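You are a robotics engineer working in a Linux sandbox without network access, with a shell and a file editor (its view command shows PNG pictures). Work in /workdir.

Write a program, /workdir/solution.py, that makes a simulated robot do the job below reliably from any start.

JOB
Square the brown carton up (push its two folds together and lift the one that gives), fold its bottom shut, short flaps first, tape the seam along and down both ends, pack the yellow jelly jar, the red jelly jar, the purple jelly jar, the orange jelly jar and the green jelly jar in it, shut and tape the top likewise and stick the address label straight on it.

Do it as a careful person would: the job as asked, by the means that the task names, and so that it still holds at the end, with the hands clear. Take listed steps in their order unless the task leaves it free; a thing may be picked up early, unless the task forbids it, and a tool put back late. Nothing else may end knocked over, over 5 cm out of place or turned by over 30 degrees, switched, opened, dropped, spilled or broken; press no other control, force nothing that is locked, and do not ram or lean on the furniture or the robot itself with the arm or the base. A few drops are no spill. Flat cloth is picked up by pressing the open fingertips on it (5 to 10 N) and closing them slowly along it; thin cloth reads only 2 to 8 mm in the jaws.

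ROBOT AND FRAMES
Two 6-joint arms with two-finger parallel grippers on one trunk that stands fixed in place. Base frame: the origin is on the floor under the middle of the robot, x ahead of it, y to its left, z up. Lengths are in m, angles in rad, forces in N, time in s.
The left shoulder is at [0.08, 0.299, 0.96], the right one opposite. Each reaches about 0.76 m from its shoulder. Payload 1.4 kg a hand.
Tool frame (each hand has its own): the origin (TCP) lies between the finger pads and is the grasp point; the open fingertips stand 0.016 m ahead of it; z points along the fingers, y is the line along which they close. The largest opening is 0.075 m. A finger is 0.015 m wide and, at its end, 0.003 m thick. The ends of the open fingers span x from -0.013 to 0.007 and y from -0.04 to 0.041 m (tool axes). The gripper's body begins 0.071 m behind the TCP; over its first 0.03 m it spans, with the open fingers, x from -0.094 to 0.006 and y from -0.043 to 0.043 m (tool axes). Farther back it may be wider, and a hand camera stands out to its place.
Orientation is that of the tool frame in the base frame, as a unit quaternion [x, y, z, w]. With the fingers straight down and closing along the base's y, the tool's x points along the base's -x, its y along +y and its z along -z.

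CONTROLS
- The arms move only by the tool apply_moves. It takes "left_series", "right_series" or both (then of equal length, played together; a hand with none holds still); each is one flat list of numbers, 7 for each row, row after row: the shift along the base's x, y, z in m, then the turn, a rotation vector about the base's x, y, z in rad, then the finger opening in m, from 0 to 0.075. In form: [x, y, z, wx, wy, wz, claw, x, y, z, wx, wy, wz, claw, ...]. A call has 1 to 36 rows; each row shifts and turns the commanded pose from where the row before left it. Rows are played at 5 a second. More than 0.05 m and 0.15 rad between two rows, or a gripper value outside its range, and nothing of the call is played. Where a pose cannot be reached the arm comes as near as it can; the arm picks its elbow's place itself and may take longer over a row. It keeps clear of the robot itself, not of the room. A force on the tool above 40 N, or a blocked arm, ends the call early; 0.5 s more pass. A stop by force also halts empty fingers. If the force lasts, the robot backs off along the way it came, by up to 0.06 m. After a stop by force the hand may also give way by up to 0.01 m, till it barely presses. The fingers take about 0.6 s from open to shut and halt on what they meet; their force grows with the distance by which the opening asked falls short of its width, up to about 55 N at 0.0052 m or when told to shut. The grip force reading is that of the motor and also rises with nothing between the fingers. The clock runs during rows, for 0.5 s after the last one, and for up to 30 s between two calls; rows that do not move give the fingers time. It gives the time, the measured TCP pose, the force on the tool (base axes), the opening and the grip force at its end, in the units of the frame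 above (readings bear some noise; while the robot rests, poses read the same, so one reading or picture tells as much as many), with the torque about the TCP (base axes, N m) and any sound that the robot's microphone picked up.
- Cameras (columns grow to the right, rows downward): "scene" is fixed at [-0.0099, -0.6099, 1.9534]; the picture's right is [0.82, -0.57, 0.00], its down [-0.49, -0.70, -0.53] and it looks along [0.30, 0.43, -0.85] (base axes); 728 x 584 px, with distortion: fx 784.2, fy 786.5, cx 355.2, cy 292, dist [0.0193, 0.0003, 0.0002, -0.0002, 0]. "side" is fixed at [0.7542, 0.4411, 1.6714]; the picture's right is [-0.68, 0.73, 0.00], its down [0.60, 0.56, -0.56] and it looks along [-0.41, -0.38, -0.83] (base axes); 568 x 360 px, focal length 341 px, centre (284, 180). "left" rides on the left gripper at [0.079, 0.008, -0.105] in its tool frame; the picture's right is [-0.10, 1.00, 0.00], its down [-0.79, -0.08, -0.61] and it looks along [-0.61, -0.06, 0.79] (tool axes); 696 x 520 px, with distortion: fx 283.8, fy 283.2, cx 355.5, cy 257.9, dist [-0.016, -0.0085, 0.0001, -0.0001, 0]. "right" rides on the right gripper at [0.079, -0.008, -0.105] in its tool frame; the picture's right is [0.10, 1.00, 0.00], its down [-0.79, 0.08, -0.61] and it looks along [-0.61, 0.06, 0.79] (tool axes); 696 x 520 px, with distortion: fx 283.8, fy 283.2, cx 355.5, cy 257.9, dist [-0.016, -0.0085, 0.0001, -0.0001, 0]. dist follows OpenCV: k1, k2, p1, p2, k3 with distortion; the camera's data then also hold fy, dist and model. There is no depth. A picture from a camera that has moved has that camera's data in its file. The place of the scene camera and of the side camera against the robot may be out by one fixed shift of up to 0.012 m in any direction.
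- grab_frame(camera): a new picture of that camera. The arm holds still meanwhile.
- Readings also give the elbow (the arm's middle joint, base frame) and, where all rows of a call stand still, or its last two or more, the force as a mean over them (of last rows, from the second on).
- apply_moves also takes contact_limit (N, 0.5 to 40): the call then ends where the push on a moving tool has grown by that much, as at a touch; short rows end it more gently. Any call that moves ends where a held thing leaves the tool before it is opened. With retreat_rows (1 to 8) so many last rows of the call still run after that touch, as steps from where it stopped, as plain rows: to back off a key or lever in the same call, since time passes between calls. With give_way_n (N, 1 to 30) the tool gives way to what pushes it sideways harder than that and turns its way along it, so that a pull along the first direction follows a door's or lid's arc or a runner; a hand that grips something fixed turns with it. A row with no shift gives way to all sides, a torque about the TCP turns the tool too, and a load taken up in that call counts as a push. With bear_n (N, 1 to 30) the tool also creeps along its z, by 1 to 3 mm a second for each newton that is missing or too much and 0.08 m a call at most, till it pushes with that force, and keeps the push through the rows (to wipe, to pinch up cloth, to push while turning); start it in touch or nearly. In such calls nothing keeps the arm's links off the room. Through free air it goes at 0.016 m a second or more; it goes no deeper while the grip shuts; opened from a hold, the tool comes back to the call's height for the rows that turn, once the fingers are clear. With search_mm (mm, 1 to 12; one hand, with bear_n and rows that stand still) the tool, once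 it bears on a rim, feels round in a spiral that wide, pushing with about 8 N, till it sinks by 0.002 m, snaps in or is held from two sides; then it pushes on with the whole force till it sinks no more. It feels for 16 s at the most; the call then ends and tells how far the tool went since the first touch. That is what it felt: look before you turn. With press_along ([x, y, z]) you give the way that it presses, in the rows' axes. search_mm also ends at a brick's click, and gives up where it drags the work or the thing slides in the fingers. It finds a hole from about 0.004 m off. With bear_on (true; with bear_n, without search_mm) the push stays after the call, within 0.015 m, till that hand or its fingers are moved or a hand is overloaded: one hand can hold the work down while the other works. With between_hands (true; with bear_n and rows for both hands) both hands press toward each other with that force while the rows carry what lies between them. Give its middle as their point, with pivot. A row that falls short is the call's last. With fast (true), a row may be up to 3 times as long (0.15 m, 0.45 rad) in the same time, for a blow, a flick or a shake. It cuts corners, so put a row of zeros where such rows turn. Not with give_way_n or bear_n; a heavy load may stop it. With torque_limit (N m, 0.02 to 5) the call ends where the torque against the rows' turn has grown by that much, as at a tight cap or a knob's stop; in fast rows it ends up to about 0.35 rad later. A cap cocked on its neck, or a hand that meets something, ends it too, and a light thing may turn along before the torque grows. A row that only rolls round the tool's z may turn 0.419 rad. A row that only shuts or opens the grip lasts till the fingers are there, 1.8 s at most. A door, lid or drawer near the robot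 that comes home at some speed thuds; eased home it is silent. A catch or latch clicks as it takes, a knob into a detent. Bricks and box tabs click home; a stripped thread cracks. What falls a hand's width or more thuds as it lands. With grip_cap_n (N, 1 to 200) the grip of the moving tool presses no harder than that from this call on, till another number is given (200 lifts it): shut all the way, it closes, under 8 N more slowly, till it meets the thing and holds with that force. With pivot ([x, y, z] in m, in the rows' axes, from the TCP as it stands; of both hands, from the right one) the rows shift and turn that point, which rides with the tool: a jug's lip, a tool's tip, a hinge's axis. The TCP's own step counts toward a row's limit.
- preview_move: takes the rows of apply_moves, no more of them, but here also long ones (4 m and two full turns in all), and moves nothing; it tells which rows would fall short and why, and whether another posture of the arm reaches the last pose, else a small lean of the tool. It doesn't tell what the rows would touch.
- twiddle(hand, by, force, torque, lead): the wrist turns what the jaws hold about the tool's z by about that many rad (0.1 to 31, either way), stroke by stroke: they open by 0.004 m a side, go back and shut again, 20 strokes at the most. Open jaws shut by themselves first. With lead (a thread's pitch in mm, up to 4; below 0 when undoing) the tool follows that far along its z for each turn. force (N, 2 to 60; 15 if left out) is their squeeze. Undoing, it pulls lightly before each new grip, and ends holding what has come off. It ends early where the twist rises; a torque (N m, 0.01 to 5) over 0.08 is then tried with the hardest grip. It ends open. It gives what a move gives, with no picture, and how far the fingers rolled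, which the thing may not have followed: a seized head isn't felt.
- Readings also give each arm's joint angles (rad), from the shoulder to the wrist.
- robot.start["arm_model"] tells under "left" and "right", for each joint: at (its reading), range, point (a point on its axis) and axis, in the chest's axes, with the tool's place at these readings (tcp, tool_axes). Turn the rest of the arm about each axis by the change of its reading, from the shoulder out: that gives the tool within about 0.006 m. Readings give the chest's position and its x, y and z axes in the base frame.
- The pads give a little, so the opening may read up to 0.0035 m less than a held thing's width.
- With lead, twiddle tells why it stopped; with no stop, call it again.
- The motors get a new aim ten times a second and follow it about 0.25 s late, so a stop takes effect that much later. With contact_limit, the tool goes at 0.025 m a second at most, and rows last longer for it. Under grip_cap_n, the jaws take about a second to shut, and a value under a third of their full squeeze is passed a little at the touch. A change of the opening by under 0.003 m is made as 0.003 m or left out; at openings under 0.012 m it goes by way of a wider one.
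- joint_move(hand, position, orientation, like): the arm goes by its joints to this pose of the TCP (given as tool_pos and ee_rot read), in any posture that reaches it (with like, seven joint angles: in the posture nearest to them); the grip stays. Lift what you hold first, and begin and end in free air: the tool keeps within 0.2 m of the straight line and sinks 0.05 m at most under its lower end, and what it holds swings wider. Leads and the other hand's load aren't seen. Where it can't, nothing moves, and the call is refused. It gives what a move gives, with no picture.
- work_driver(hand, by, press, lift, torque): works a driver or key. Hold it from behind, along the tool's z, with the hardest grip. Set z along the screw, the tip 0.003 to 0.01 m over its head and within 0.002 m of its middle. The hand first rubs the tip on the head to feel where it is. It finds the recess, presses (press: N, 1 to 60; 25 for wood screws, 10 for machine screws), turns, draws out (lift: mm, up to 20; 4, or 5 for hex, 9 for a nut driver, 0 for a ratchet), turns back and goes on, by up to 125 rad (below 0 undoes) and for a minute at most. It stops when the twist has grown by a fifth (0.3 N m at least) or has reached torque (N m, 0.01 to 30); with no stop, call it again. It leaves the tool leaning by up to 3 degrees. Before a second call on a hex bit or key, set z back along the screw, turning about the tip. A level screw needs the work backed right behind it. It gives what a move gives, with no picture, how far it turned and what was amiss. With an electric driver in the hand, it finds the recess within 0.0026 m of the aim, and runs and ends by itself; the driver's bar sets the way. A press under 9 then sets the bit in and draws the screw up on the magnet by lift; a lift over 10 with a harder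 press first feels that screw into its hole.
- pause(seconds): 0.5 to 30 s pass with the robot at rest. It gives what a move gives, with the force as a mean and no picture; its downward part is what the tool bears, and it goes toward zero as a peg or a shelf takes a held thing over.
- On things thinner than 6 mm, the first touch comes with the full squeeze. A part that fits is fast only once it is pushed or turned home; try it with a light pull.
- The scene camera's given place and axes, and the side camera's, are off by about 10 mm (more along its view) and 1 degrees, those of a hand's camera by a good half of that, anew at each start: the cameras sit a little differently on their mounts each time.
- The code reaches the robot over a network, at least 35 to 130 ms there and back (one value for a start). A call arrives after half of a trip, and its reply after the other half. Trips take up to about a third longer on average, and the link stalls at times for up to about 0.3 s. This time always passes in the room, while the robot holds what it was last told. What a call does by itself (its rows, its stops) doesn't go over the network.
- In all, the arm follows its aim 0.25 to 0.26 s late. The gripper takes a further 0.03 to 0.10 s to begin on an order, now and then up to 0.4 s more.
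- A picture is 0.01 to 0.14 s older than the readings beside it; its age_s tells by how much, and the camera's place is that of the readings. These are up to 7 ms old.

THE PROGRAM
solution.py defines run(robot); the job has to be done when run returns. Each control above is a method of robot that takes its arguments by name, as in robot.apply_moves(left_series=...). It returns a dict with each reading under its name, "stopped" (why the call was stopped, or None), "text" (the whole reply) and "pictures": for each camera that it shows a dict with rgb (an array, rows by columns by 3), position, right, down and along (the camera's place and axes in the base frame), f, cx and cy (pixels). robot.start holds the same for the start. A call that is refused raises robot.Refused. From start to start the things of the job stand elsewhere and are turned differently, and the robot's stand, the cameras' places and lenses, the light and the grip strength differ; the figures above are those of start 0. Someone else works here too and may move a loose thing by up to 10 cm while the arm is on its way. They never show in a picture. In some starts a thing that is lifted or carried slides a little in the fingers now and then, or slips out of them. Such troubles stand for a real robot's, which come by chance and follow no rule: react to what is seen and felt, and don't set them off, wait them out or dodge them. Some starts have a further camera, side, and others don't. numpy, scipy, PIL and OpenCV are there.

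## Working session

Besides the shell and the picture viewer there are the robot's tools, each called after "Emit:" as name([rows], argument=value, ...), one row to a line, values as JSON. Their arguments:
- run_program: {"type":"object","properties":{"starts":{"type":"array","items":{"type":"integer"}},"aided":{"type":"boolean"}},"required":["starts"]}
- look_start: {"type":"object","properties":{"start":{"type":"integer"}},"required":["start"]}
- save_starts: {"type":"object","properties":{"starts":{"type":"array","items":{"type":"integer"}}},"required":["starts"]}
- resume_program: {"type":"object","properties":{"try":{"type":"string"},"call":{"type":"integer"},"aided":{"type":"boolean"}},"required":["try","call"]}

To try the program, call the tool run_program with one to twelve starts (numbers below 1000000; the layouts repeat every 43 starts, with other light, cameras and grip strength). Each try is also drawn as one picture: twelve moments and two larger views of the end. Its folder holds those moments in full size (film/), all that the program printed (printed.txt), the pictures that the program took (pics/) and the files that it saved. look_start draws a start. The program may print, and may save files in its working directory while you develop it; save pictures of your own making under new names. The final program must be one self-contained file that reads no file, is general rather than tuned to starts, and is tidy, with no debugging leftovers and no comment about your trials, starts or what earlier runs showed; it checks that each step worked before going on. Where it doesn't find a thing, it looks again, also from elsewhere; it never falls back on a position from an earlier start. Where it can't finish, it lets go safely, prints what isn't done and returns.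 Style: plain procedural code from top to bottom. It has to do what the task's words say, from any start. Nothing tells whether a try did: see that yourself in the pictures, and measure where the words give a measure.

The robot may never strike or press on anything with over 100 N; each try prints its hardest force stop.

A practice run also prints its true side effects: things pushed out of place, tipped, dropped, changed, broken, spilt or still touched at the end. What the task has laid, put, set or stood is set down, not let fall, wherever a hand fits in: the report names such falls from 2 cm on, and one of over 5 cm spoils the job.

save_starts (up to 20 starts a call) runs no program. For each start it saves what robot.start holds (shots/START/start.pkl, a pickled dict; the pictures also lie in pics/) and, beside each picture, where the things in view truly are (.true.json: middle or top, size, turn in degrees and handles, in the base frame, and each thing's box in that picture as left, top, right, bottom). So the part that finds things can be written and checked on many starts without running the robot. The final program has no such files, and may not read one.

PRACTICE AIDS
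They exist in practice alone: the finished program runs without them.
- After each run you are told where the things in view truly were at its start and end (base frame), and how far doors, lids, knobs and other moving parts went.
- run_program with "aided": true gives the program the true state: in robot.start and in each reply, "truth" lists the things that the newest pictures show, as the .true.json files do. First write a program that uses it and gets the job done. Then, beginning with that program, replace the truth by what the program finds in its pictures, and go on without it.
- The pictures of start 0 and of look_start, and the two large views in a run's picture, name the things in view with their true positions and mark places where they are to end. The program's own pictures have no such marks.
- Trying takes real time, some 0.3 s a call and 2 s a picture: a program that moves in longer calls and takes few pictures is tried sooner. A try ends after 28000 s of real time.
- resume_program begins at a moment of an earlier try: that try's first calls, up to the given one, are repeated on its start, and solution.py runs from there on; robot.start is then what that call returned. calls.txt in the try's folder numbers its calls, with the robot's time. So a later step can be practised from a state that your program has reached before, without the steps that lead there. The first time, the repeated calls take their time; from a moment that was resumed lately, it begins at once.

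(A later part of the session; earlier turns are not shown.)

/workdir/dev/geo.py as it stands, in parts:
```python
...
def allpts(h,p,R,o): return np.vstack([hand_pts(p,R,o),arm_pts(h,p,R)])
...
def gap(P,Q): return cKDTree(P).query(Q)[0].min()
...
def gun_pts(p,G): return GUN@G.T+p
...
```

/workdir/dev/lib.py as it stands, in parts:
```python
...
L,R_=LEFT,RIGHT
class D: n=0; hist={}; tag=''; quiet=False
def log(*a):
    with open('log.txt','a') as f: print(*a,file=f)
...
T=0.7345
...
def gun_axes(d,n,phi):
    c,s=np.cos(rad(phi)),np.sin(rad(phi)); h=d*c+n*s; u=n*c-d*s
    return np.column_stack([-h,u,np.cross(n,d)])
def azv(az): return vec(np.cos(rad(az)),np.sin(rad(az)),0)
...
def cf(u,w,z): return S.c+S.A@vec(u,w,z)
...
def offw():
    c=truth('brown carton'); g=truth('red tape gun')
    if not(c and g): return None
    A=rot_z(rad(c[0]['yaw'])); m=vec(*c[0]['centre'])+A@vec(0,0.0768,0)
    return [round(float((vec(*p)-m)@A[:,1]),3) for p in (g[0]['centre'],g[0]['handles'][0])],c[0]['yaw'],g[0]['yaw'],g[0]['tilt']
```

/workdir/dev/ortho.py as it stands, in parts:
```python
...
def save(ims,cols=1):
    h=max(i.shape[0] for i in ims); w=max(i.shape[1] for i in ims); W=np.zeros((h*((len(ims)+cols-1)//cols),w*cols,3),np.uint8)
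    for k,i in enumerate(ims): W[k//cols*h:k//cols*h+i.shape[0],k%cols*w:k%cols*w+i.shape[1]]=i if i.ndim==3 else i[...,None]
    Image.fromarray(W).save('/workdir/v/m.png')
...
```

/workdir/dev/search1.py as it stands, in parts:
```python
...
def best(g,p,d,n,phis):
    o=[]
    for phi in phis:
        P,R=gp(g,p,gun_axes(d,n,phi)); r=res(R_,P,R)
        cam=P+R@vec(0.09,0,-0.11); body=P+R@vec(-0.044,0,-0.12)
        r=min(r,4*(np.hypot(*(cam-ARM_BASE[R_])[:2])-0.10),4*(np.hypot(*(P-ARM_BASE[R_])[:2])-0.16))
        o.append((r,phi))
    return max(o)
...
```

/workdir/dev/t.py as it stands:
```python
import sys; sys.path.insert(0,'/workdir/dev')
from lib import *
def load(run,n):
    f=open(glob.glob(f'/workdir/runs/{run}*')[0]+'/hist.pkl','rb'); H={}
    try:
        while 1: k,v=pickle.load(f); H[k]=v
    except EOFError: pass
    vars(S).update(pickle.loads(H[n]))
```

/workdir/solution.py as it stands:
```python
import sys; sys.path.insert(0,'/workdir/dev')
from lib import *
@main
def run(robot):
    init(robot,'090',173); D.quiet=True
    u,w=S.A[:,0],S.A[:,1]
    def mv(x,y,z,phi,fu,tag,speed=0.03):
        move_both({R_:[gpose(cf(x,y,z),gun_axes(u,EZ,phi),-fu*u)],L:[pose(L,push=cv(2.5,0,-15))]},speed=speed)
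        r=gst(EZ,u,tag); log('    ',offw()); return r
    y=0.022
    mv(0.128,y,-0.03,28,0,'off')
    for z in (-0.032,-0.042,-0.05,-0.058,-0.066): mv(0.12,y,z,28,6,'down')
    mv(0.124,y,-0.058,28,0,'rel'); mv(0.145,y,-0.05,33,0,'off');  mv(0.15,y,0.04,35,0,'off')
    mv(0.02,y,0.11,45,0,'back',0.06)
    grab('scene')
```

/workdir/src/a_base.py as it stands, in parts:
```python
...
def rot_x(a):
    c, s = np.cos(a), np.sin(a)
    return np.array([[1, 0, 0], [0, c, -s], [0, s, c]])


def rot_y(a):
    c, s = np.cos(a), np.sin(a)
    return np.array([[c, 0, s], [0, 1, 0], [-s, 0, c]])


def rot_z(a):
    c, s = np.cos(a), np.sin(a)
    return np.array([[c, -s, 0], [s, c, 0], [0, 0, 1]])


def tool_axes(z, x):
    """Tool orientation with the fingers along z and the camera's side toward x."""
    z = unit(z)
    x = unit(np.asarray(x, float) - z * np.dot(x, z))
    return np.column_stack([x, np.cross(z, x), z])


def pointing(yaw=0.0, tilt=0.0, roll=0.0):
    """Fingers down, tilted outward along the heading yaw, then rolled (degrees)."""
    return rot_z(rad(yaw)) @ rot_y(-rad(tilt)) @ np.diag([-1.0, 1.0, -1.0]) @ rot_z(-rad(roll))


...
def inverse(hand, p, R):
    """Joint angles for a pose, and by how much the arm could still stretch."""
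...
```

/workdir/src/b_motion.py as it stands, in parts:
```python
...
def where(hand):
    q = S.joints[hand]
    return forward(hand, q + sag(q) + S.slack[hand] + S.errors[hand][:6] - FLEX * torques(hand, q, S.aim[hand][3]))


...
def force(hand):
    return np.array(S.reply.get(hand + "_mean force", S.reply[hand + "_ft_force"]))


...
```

View /workdir/v/m.png

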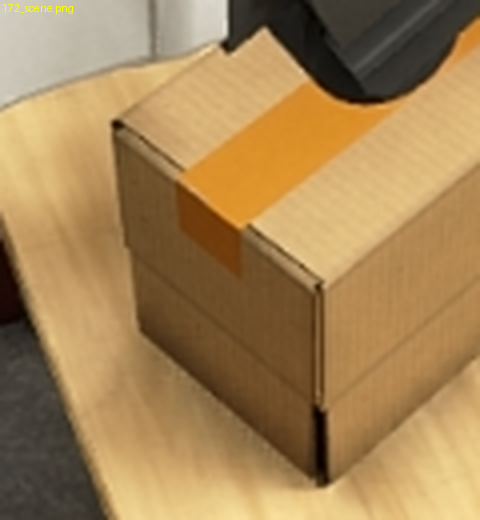

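```bash
cd /workdir
cat > dev/search2.py <<'E'
import sys; sys.path.insert(0,'/workdir/dev')
from lib import *
S.errors={h:np.zeros(12) for h in HANDS}
def res(h,p,R):
    q,st=inverse(h,p,R); return min((q-JOINT_LOW).min(),(JOINT_HIGH-q).min(),8*st-0.1)
def sc(g,p,G):
    P,R=p+G@g[0],G@g[1]; r=res(R_,P,R); cam=P+R@vec(0.09,0,-0.11); w=P-R@WRIST_TO_TCP
    return min(r,4*(np.hypot(*(cam-ARM_BASE[R_])[:2])-0.12),4*(np.hypot(*(P-ARM_BASE[R_])[:2])-0.18),4*(min(cam[2],w[2])-0.80))
flip=int(sys.argv[1])
for tilt in eval(sys.argv[2]):
  g=(vec(-0.19,0.025,0),pointing(0,tilt,180*flip))
  for mode in ('up','down'):
    line=f'tilt {tilt} {mode}: '
    for az in range(0,360,15):
      n=azv(az); best=[]
      for cx in (0.42,0.46,0.50):
        for cy in (-0.12,-0.06,0,0.06,0.12):
          m=[]
          for H in (0.18,0.107):
            e=vec(cx,cy,T+H)+n*0.125
            if mode=='up': o=[(min(sc(g,e-EZ*0.045,gun_axes(EZ,n,f)),sc(g,e,gun_axes(EZ,n,f))),f) for f in (12,25,40,60,80)]
            else: o=[(min(sc(g,e-EZ*0.045,gun_axes(-EZ,n,f)),sc(g,e,gun_axes(-EZ,n,f))),f) for f in (65,80,95,110,122)]
            m.append(max(o))
          best.append((round(min(m)[0],2),cx,cy,m[0][1],m[1][1]))
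      b=max(best); k=sum(x[0]>0.15 for x in best)
      if k: line+=f'\n    n{az}: {k} {b[0]:.2f} {b[1:]}'
    print(line)
E
python3 dev/search2.py 0 '(0,25,50)'
```

```text
tilt 0 up: 
tilt 0 down: 
tilt 25 up: 
    n225: 7 0.37 (0.5, -0.06, 25, 12)
    n240: 9 0.41 (0.5, 0.12, 40, 40)
tilt 25 down: 
    n105: 1 0.16 (0.5, -0.12, 95, 95)
    n120: 7 0.16 (0.5, 0, 95, 95)
    n135: 9 0.16 (0.5, 0.12, 95, 95)
    n150: 3 0.16 (0.5, 0.12, 95, 95)
    n195: 2 0.22 (0.5, 0.06, 122, 122)
    n210: 4 0.33 (0.5, 0.12, 122, 122)
    n225: 1 0.20 (0.42, 0.12, 122, 122)
tilt 50 up: 
    n210: 4 0.22 (0.5, 0.12, 60, 60)
    n225: 11 0.52 (0.5, 0.12, 40, 40)
    n240: 8 0.51 (0.46, 0.12, 25, 25)
tilt 50 down: 
    n165: 3 0.19 (0.46, 0.12, 95, 95)
    n210: 3 0.30 (0.5, 0.12, 122, 122)
    n225: 4 0.38 (0.5, 0.12, 122, 122)
    n240: 1 0.16 (0.42, 0.12, 122, 122)
```

```bash
cd /workdir && python3 dev/search2.py 1 '(-20,0,25)' | tr -d '\n' | sed 's/tilt/\ntilt/g; s/    / | /g'
```

```text
tilt -20 up: |  n315: 1 0.19 (0.5, 0.12, 40, 25) | n330: 7 0.23 (0.5, 0.12, 12, 12) | n345: 3 0.22 (0.42, 0.12, 12, 12)
tilt -20 down: |  n75: 2 0.21 (0.46, -0.12, 122, 122) | n90: 6 0.21 (0.5, -0.12, 110, 122) | n105: 6 0.21 (0.5, 0, 122, 122) | n120: 6 0.21 (0.5, 0.06, 122, 122) | n135: 3 0.21 (0.5, 0.12, 110, 122)
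tilt 0 up: |  n240: 4 0.32 (0.5, -0.06, 12, 12) | n255: 12 0.36 (0.5, 0.12, 25, 12) | n270: 13 0.36 (0.5, 0.12, 12, 12) | n285: 15 0.36 (0.5, 0.12, 12, 12) | n300: 15 0.36 (0.5, 0.12, 12, 12) | n315: 15 0.36 (0.5, 0.12, 12, 12) | n330: 14 0.36 (0.46, 0.06, 12, 12) | n345: 4 0.36 (0.42, 0, 12, 12)
tilt 0 down: |  n90: 3 0.28 (0.46, -0.12, 122, 122) | n105: 6 0.28 (0.5, -0.06, 122, 122) | n120: 12 0.28 (0.5, 0, 122, 122) | n135: 9 0.28 (0.5, 0.12, 122, 122) | n150: 6 0.28 (0.5, 0.12, 122, 122)
tilt 25 up: |  n225: 5 0.49 (0.5, -0.12, 12, 12) | n240: 15 0.57 (0.5, 0, 25, 12) | n255: 15 0.57 (0.5, 0.12, 25, 12) | n270: 15 0.57 (0.5, 0.12, 12, 12) | n285: 15 0.57 (0.5, 0.12, 25, 12) | n300: 15 0.57 (0.46, 0.12, 40, 12) | n315: 9 0.51 (0.42, 0, 12, 12)
tilt 25 down: |  n120: 6 0.40 (0.5, -0.12, 122, 122) | n135: 12 0.40 (0.5, 0, 122, 122) | n150: 15 0.40 (0.5, 0.12, 110, 122) | n165: 11 0.40 (0.5, 0.12, 122, 122) | n180: 6 0.40 (0.5, 0.12, 122, 122) | n195: 2 0.24 (0.5, 0.12, 122, 122) | n210: 1 0.26 (0.5, 0.12, 122, 122)
```

```bash
cd /workdir
cat > dev/search3.py <<'E'
import sys; sys.path.insert(0,'/workdir/dev')
from geo import *
def res(h,p,R):
    q,st=inverse(h,p,R); return min((q-JOINT_LOW).min(),(JOINT_HIGH-q).min(),8*st-0.1)
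def grip(back,t): return vec(-back,0.024,0.005),tool_axes(vec(np.sin(rad(t)),0,np.cos(rad(t))),EX)
def sc(g,p,G): return res(L,p+G@g[0],G@g[1])
if __name__=='__main__':
  for tilt in (10,25,35):
    g=grip(0.21,tilt)
    for az in (-120,-128,-136):
      d=azv(az); line=f't{tilt} az{az}: '
      for cx,cy in ((0.43,0.045),(0.47,0.045),(0.47,0),(0.5,0.0),(0.5,0.06)):
        m=[]
        for H in (0.18,0.107):
          c=vec(cx,cy,T+H)
          m.append([max((min(sc(g,c-d*0.125-EZ*z,gun_axes(d,EZ,f)) for z in (0,0.045)),f) for f in (102,110,120,130)),
                    max((sc(g,c+EZ*0.011,gun_axes(d,EZ,f)),f) for f in (50,70,90,110)),
                    max((min(sc(g,c+d*0.125-EZ*z,gun_axes(d,EZ,f)) for z in (0,0.045)),f) for f in (15,25,33))])
        line+=f' ({cx},{cy}) '+' '.join('%.2f/%d'%min(a,b) for a,b in zip(*m))+' |'
      print(line)
E
python3 dev/search3.py
```

```text
t10 az-120:  (0.43,0.045) 0.87/110 0.85/70 0.48/33 | (0.47,0.045) 0.95/102 0.95/70 0.56/33 | (0.47,0) 0.94/102 1.09/70 0.30/33 | (0.5,0.0) 0.82/102 1.01/110 0.26/33 | (0.5,0.06) 0.82/102 1.03/110 0.63/33 |
t10 az-128:  (0.43,0.045) 0.84/102 0.86/110 0.57/33 | (0.47,0.045) 0.78/102 1.01/110 0.66/33 | (0.47,0) 0.77/102 1.07/110 0.64/33 | (0.5,0.0) 0.58/102 1.06/50 0.64/33 | (0.5,0.06) 0.58/102 1.04/90 0.62/33 |
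t10 az-136:  (0.43,0.045) 0.72/102 0.86/110 0.52/33 | (0.47,0.045) 0.54/102 0.99/90 0.51/33 | (0.47,0) 0.53/102 1.07/90 0.62/33 | (0.5,0.0) 0.33/102 1.16/50 0.62/33 | (0.5,0.06) 0.33/102 1.06/90 0.48/33 |
t25 az-120:  (0.43,0.045) 0.74/102 0.97/110 0.11/33 | (0.47,0.045) 0.51/102 0.76/110 0.11/15 | (0.47,0) 0.51/102 0.70/110 -0.22/33 | (0.5,0.0) 0.33/102 0.53/110 -0.24/33 | (0.5,0.06) 0.33/102 0.71/50 0.21/15 |
t25 az-128:  (0.43,0.045) 0.52/102 0.92/70 0.40/33 | (0.47,0.045) 0.28/102 0.92/50 0.47/33 | (0.47,0) 0.28/102 0.68/50 0.20/15 | (0.5,0.0) 0.09/102 0.60/50 0.19/15 | (0.5,0.06) 0.08/102 0.92/50 0.53/33 |
t25 az-136:  (0.43,0.045) 0.28/102 1.00/70 0.47/33 | (0.47,0.045) 0.03/102 1.07/50 0.55/33 | (0.47,0) 0.03/102 0.90/50 0.54/33 | (0.5,0.0) -0.16/102 0.81/50 0.59/33 | (0.5,0.06) -0.17/102 1.11/50 0.62/33 |
t35 az-120:  (0.43,0.045) 0.39/102 0.63/110 -0.40/33 | (0.47,0.045) 0.17/102 0.41/110 -0.35/33 | (0.47,0) 0.16/102 0.36/110 -0.70/33 | (0.5,0.0) -0.01/102 0.19/110 -0.69/33 | (0.5,0.06) -0.02/102 0.35/50 -0.22/15 |
t35 az-128:  (0.43,0.045) 0.17/102 0.67/50 0.05/33 | (0.47,0.045) -0.07/102 0.59/50 0.14/15 | (0.47,0) -0.07/102 0.33/50 -0.22/15 | (0.5,0.0) -0.25/102 0.25/50 -0.18/15 | (0.5,0.06) -0.26/102 0.59/50 0.24/25 |
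t35 az-136:  (0.43,0.045) -0.06/102 0.88/50 0.39/33 | (0.47,0.045) -0.31/102 0.81/50 0.46/33 | (0.47,0) -0.31/102 0.56/50 0.24/15 | (0.5,0.0) -0.50/102 0.48/50 0.29/15 | (0.5,0.06) -0.51/102 0.80/50 0.51/33 |
```

```bash
cd /workdir && cat dev/ortho.py; ls cache; python3 - <<'E'
import sys; sys.path.insert(0,'/workdir/dev')
from t import *
load('078',145)
V=pickle.load(open(S.cache,'rb'))[3]
ims=[v['rgb'] for v in V if v['hand']=='right']
print(len(ims))
ims=[cv2.resize(i,(464,347),interpolation=cv2.INTER_AREA) for i in ims[:9]]
Image.fromarray(np.vstack([np.hstack(ims[k:k+3]) for k in (0,3,6)])).save('v/m.png')
E
```

```text
import sys; sys.path.insert(0,'/workdir/dev')
from lib import *
from PIL import ImageDraw
def load(f):
    f=f[:-4] if f[-4]=='.' else f
    v=pickle.load(open(f+'.pkl','rb')); v['rgb']=np.array(Image.open(f+'.png'))
    if 'place' not in v: v['place']=np.array(v['position']); v['axes']=camera_axes(v)
    return v
def proj(v,X):
    K,d=lens(v); c=(np.asarray(X,float).reshape(-1,3)-v['place'])@v['axes']; z=np.maximum(c[:,2],1e-3)
    x,y=c[:,0]/z,c[:,1]/z; r2=np.minimum(x*x+y*y,3); k=1+d[0]*r2+d[1]*r2*r2+d[4]*r2**3
    return np.c_[K[0,0]*(x*k+2*d[2]*x*y+d[3]*(r2+2*x*x))+K[0,2],K[1,1]*(y*k+d[2]*(r2+2*y*y)+2*d[3]*x*y)+K[1,2]]
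def ortho(v,o,a,b,ra,rb,res=0.0005,grid=0.02):
    # picture: columns along a, rows along b
    A,B=np.meshgrid(np.arange(ra[0],ra[1],res),np.arange(rb[0],rb[1],res)); X=np.array(o)+A[...,None]*np.array(a)+B[...,None]*np.array(b)
    uv=proj(v,X).astype(np.float32).reshape(*A.shape,2); im=Image.fromarray(cv2.remap(v['rgb'],uv[...,0],uv[...,1],cv2.INTER_CUBIC)); d=ImageDraw.Draw(im)
    if grid:
        for x in np.arange(np.ceil(ra[0]/grid)*grid,ra[1],grid):
            d.text(((x-ra[0])/res-8,0),'%d'%round(x*1000),fill='blue')
            for y in np.arange(np.ceil(rb[0]/grid)*grid,rb[1],grid): c=((x-ra[0])/res,(y-rb[0])/res); d.ellipse((c[0]-1,c[1]-1,c[0]+1,c[1]+1),fill='blue')
        for y in np.arange(np.ceil(rb[0]/grid)*grid,rb[1],grid): d.text((0,(y-rb[0])/res-5),'%d'%round(y*1000),fill='blue')
    return np.array(im)
def save(ims,cols=1):
    h=max(i.shape[0] for i in ims); w=max(i.shape[1] for i in ims); W=np.zeros((h*((len(ims)+cols-1)//cols),w*cols,3),np.uint8)
    for k,i in enumerate(ims): W[k//cols*h:k//cols*h+i.shape[0],k%cols*w:k%cols*w+i.shape[1]]=i if i.ndim==3 else i[...,None]
    Image.fromarray(W).save('/workdir/v/m.png')
def newest(): return sorted(glob.glob('/workdir/runs/*'))[-1]
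28463ddb.pkl
10
```

View /workdir/v/m.png

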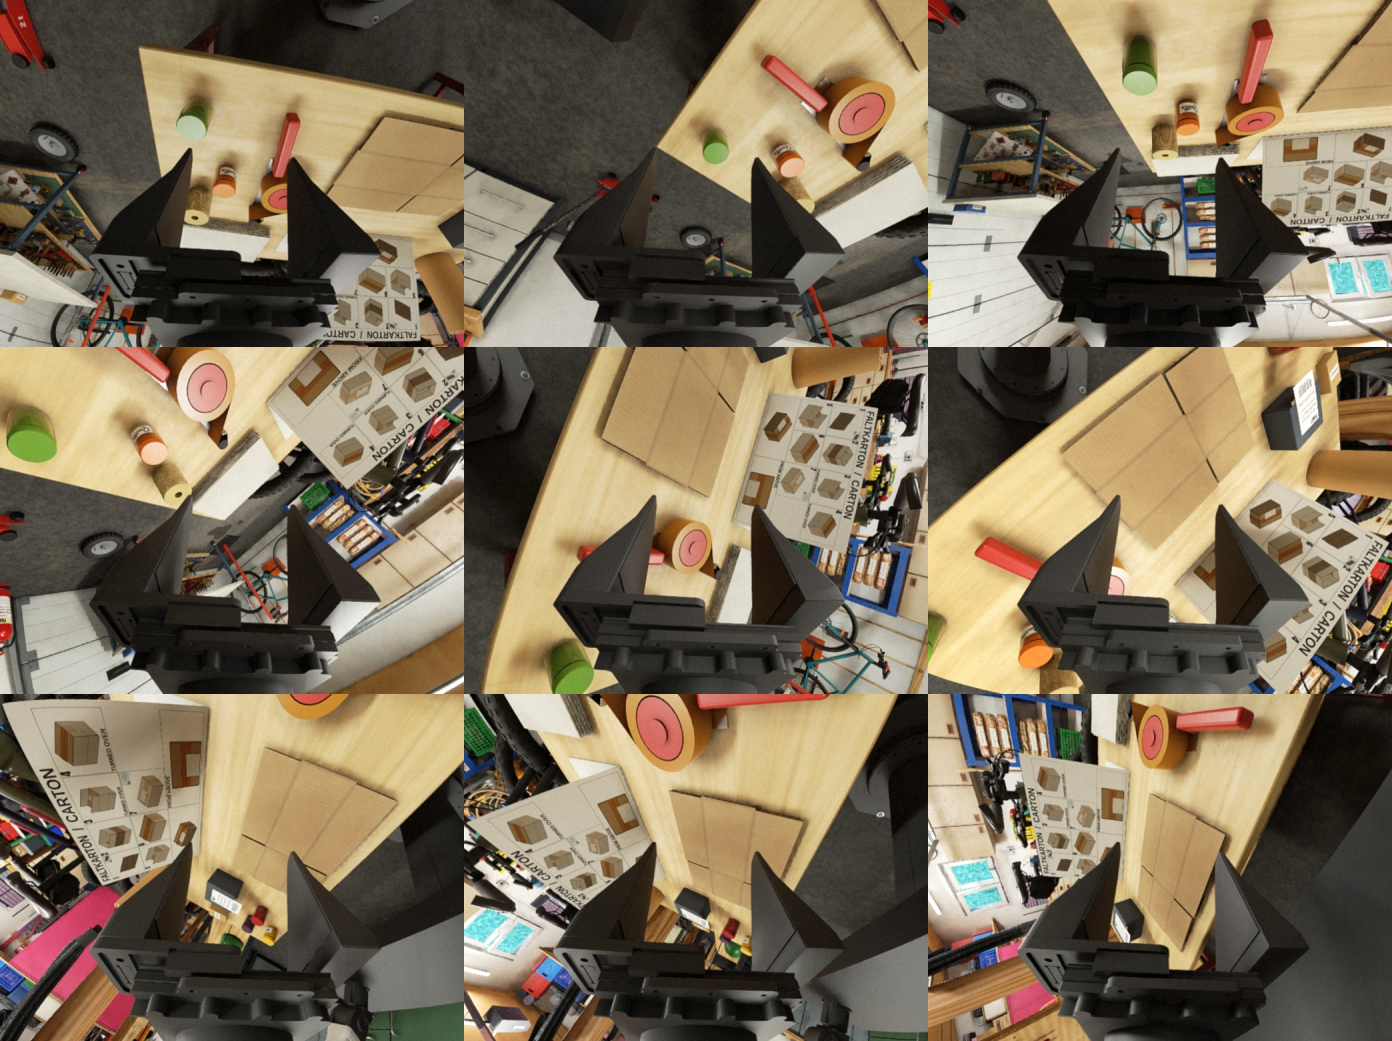

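```bash
cd /workdir && cat runs/051_start17/solution.py | tail -n +3; sed 's/ bb:/ |bb:/' runs/051_start17/log.txt | cut -c1-200; cat >> dev/lib.py <<'E'
def hpose(h,p,G,push=np.zeros(3),claw=0.0):
    g=S.grips[h]; P,R=p+G@g[0],G@g[1]
    return P,R,claw,np.r_[push,np.cross(p-(P+R@TIP),push)]
def hwhere(h):
    P,R=where(h); g=S.grips[h]; G=R@g[1].T; return P-G@g[0],G
def hload(h,share=1.0): g=S.grips[h]; S.load[h]=(3.7*share,g[1].T@(vec(-0.115,0.04,0)-g[0]))
def hst(h,tag=''):
    p,G=hwhere(h); q=S.A.T@(p-S.c); x=S.A.T@-G[:,0]; z=S.A.T@G[:,2]
    log(D.n,tag,(q*1000).round().astype(int),'phi',round(np.degrees(np.arctan2(x[2],x[0]))),'gz',z[[0,2]].round(2),'F',(S.A.T@force(h)).round().astype(int),offw(),S.reply.get('heard',''))
    return S.reply.get('heard','')
E
cat > /tmp/a.py <<'E'
import sys; sys.path.insert(0,'/workdir/dev')
from geo import *
def res(h,p,R):
    q,st=inverse(h,p,R); return round(min((q-JOINT_LOW).min(),(JOINT_HIGH-q).min(),8*st-0.1),2)
gl=(vec(-0.235,0.024,0.0),tool_axes(vec(np.sin(rad(10)),0,np.cos(rad(10))),EX)); gr=(vec(-0.197,0.024,0.003),pointing(0,30,0))
for x,y,z in ((0.33,0,1.05),(0.38,0,1.05),(0.38,-0.05,1.05),(0.42,0,1.05)):
  for yaw in (0,15):
    for dn in (0,15):
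        G=rot_z(rad(yaw))@rot_y(rad(dn))@rot_x(rad(90)); p=vec(x,y,z)-G@vec(-0.21,0.024,0)
        a=(p+G@gl[0],G@gl[1]); b=(p+G@gr[0],G@gr[1])
        print(x,y,yaw,dn,res(L,*a),res(R_,*b),res(L,a[0]-a[1][:,2]*0.07,a[1]),res(R_,b[0]-b[1][:,2]*0.07,b[1]),round(gap(allpts(L,*a,0.03),allpts(R_,*b,0.022)),3),end=' | ')
  print()
for c in ((0.43,0.045),(0.47,0.05)):
  for H in (0.18,0.107):
    S.c=vec(*c,T+H); S.A=rot_z(rad(-128)); u=S.A[:,0]; o=[]
    for (gu,gz,phi),(U,tilt,head) in (((-0.125,-0.045,105),(0.05,20,180)),((-0.04,0.011,110),(0.05,20,180)),((0.125,0,33),(-0.02,20,180)),((0.125,-0.045,33),(-0.02,20,180)),((0.125,0,33),(-0.02,0,180))):
        G=gun_axes(u,EZ,phi); p=cf(gu,0,gz); a=(p+G@gl[0],G@gl[1]); R=pointing(52,tilt,0); b=(cf(U,0,0.004)-R@TIP,R); B=allpts(R_,*b,0.04)
        o.append((res(L,*a),res(R_,*b),round(gap(allpts(L,*a,0.022),B),3),round(gap(gun_pts(p,G),B),3)))
    print(c,H,np.array(o).tolist())
E
python3 /tmp/a.py
```

```text
@main
def run(robot):
    init(robot,'050',87)
    move(L,tp(L,-0.01,0,0.03,cR(0,5,-90),0.06,cv(0,0,-6)),tp(L,-0.01,0,0.065,cR(0,9,-90),0.075),tp(L,-0.08,0,0.065,cR(0,9,-90),0.075),speed=0.06); settle(L); both()
    roof(-0.08); both()
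    getgun(); u=S.A[:,0]
    G=gun_axes(EZ,u,40)
    move(R_,*swing(R_,gpose(cf(0.19,0,-0.03),G))); settle(R_); gcf(); grab('side'); grab(R_); grab(L)
#88 [143] L[0.475 0.109 0.994] e[0 -2 2] r1 F[-4 2 -2] o75 g0 C[0.362 0.081 0.866] y-130 t90 |bb:45 bw:91 fb:49 lb:88 lt:-1 lw:89 rb:87 rw:89
#89 [144] settle L[0.475 0.11 0.993] e[1 -1 1] r0 F[-1 0 0] o75 g0 C[0.362 0.081 0.866] y-130 t90 |bb:45 bw:91 fb:49 lb:88 lt:-1 lw:89 rb:87 rw:89
   L [-0.079  0.001  0.066] R [0.154 0.042 0.092]
#90 [145] L[0.464 0.113 0.95 ] e[-11 3 -19] r5 F[-3 1 5] o75 g0 C[0.362 0.081 0.866] y-130 t90 |bb:66 bw:91 fb:53 lb:88 lt:-1 lw:89 rb:88 rw:89
#91 [147] L[0.462 0.115 0.94 ] e[-14 4 -22] r5 F[-1 0 7] o57 g0 C[0.362 0.08 0.866] y-130 t90 |bb:80 bw:91 fb:69 lb:89 lt:-1 lw:89 rb:89 rw:89
#92 [148] L[0.463 0.114 0.935] e[-13 4 -17] r5 F[-1 1 9] o51 g0 C[0.363 0.08 0.866] y-130 t90 |bb:84 bw:91 fb:78 lb:89 lt:-1 lw:89 rb:89 rw:89
#93 [149] L[0.463 0.114 0.928] e[-13 4 -14] r4 F[-5 2 11] o51 g0 C[0.363 0.08 0.866] y-130 t90 |bb:90 bw:91 fb:90 lb:90 lt:-1 lw:89 rb:90 rw:89
#94 [150] L[0.464 0.115 0.928] e[-12 5 -5] r3 F[-1 0 18] o51 g0 C[0.363 0.08 0.866] y-130 t90 |bb:90 bw:91 fb:90 lb:90 lt:-1 lw:89 rb:90 rw:89
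#95 [151] L[0.464 0.115 0.928] e[-12 5 -4] r3 F[3 -2 17] o51 g0 C[0.363 0.08 0.866] y-130 t90 |bb:90 bw:91 fb:90 lb:90 lt:-1 lw:89 rb:90 rw:89
   L [-0.077 -0.013  0.   ] R [0.154 0.042 0.093]
#96 [154] R[0.402 -0.318 0.857] e[-1 3 -1] r1 F[-3 1 0] o50 g0 C[0.363 0.08 0.866] y-130 t90 |bb:90 bw:91 fb:90 lb:90 lt:-1 lw:89 rb:90
#97 [156] R[0.442 -0.315 0.768] e[-3 0 0] r1 F[-2 0 1] o50 g0 C[0.363 0.08 0.866] y-130 t90 |bb:90 bw:91 fb:90 lb:90 lt:-1 lw:89 rb:90
#98 [157] settle R[0.446 -0.314 0.767] e[1 0 0] r0 F[-1 0 0] o50 g0 C[0.363 0.08 0.866] y-130 t90 |bb:90 bw:91 fb:90 lb:90 lt:-1 lw:89 rb:90
#99 [158] R[0.446 -0.314 0.767] e[2 1 -1] r0 F[-1 0 0] o22 g56 C[0.363 0.08 0.866] y-130 t90 |bb:90 bw:91 fb:90 lb:90 lt:-1 lw:89 rb:90
#100 [160] R[0.446 -0.314 0.767] e[2 1 -1] r0 F[-1 0 0] o22 g56 C[0.363 0.08 0.866] y-130 t90 |bb:90 bw:91 fb:90 lb:90 lt:-1 lw:89 rb:90
#101 [161] R[0.441 -0.315 0.862] e[-4 0 -5] r1 F[-3 0 -6] o22 g56 C[0.363 0.08 0.866] y-130 t90 |bb:90 bw:91 fb:90 lb:90 lt:-1 lw:89 rb:90
#102 [166] R[0.228 -0.223 1.007] e[2 11 -11] r8 F[4 -1 -5] o22 g56 C[0.363 0.08 0.866] y-130 t90 |bb:90 bw:91 fb:90 lb:90 lt:-1 lw:89 rb:90
#103 [167] settle R[0.228 -0.217 1.003] e[3 17 -15] r6 F[7 1 -5] o22 g56 C[0.363 0.08 0.866] y-130 t90 |bb:90 bw:91 fb:90 lb:90 lt:-1 lw:89 rb:90
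#104 [168] settle R[0.229 -0.216 1.005] e[4 18 -12] r7 F[10 4 -4] o22 g56 C[0.363 0.08 0.866] y-130 t90 |bb:90 bw:91 fb:90 lb:90 lt:-1 lw:89 rb:90
#105 [169] settle R[0.228 -0.217 1.007] e[3 17 -11] r7 F[10 4 -2] o22 g56 C[0.363 0.08 0.866] y-130 t90 |bb:90 bw:91 fb:90 lb:90 lt:-1 lw:89 rb:90
#106 [170] settle R[0.228 -0.219 1.008] e[3 15 -10] r7 F[10 6 -4] o22 g56 C[0.363 0.08 0.866] y-130 t90 |bb:90 bw:91 fb:90 lb:90 lt:-1 lw:89 rb:90
  roller  [ 0.161 -0.016 -0.021] ga [-0.73 -0.05 -0.69] gn [ 0.02 -1.    0.05] F [-11.1   4.4  -4.2]
0.33 0 0 0 0.3 0.46 0.15 0.26 0.011 | 0.33 0 0 15 0.38 0.34 0.27 0.35 0.011 | 0.33 0 15 0 0.28 0.49 0.09 0.45 0.011 | 0.33 0 15 15 0.36 0.42 0.21 0.45 0.011 | 
0.38 0 0 0 0.44 0.49 0.29 0.43 0.011 | 0.38 0 0 15 0.52 0.36 0.4 0.39 0.011 | 0.38 0 15 0 0.4 0.49 0.19 0.42 0.011 | 0.38 0 15 15 0.47 0.44 0.29 0.42 0.011 | 
0.38 -0.05 0 0 0.49 0.49 0.37 0.4 0.011 | 0.38 -0.05 0 15 0.62 0.39 0.46 0.45 0.011 | 0.38 -0.05 15 0 0.49 0.46 0.29 0.26 0.011 | 0.38 -0.05 15 15 0.6 0.46 0.38 0.28 0.011 | 
0.42 0 0 0 0.49 0.49 0.43 0.49 0.011 | 0.42 0 0 15 0.63 0.37 0.42 0.4 0.011 | 0.42 0 15 0 0.49 0.49 0.3 0.4 0.011 | 0.42 0 15 15 0.58 0.46 0.39 0.4 0.011 | 
(0.43, 0.045) 0.18 [[0.79, 0.46, 0.139, 0.141], [0.9, 0.46, 0.08, 0.047], [0.53, -0.03, 0.003, 0.006], [0.53, -0.03, 0.001, 0.013], [0.53, -0.69, 0.004, 0.005]]
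(0.43, 0.045) 0.107 [[0.79, 0.7, 0.139, 0.141], [0.9, 0.7, 0.08, 0.047], [0.53, 0.18, 0.001, 0.006], [0.53, 0.18, 0.004, 0.016], [0.53, -0.51, 0.002, 0.009]]
(0.47, 0.05) 0.18 [[0.78, 0.22, 0.141, 0.141], [0.86, 0.22, 0.082, 0.047], [0.62, -0.27, 0.002, 0.006], [0.62, -0.27, 0.002, 0.016], [0.62, -0.93, 0.004, 0.012]]
(0.47, 0.05) 0.107 [[0.78, 0.45, 0.141, 0.141], [0.88, 0.45, 0.082, 0.047], [0.62, -0.08, 0.003, 0.006], [0.62, -0.08, 0.004, 0.016], [0.62, -0.76, 0.003, 0.021]]
```

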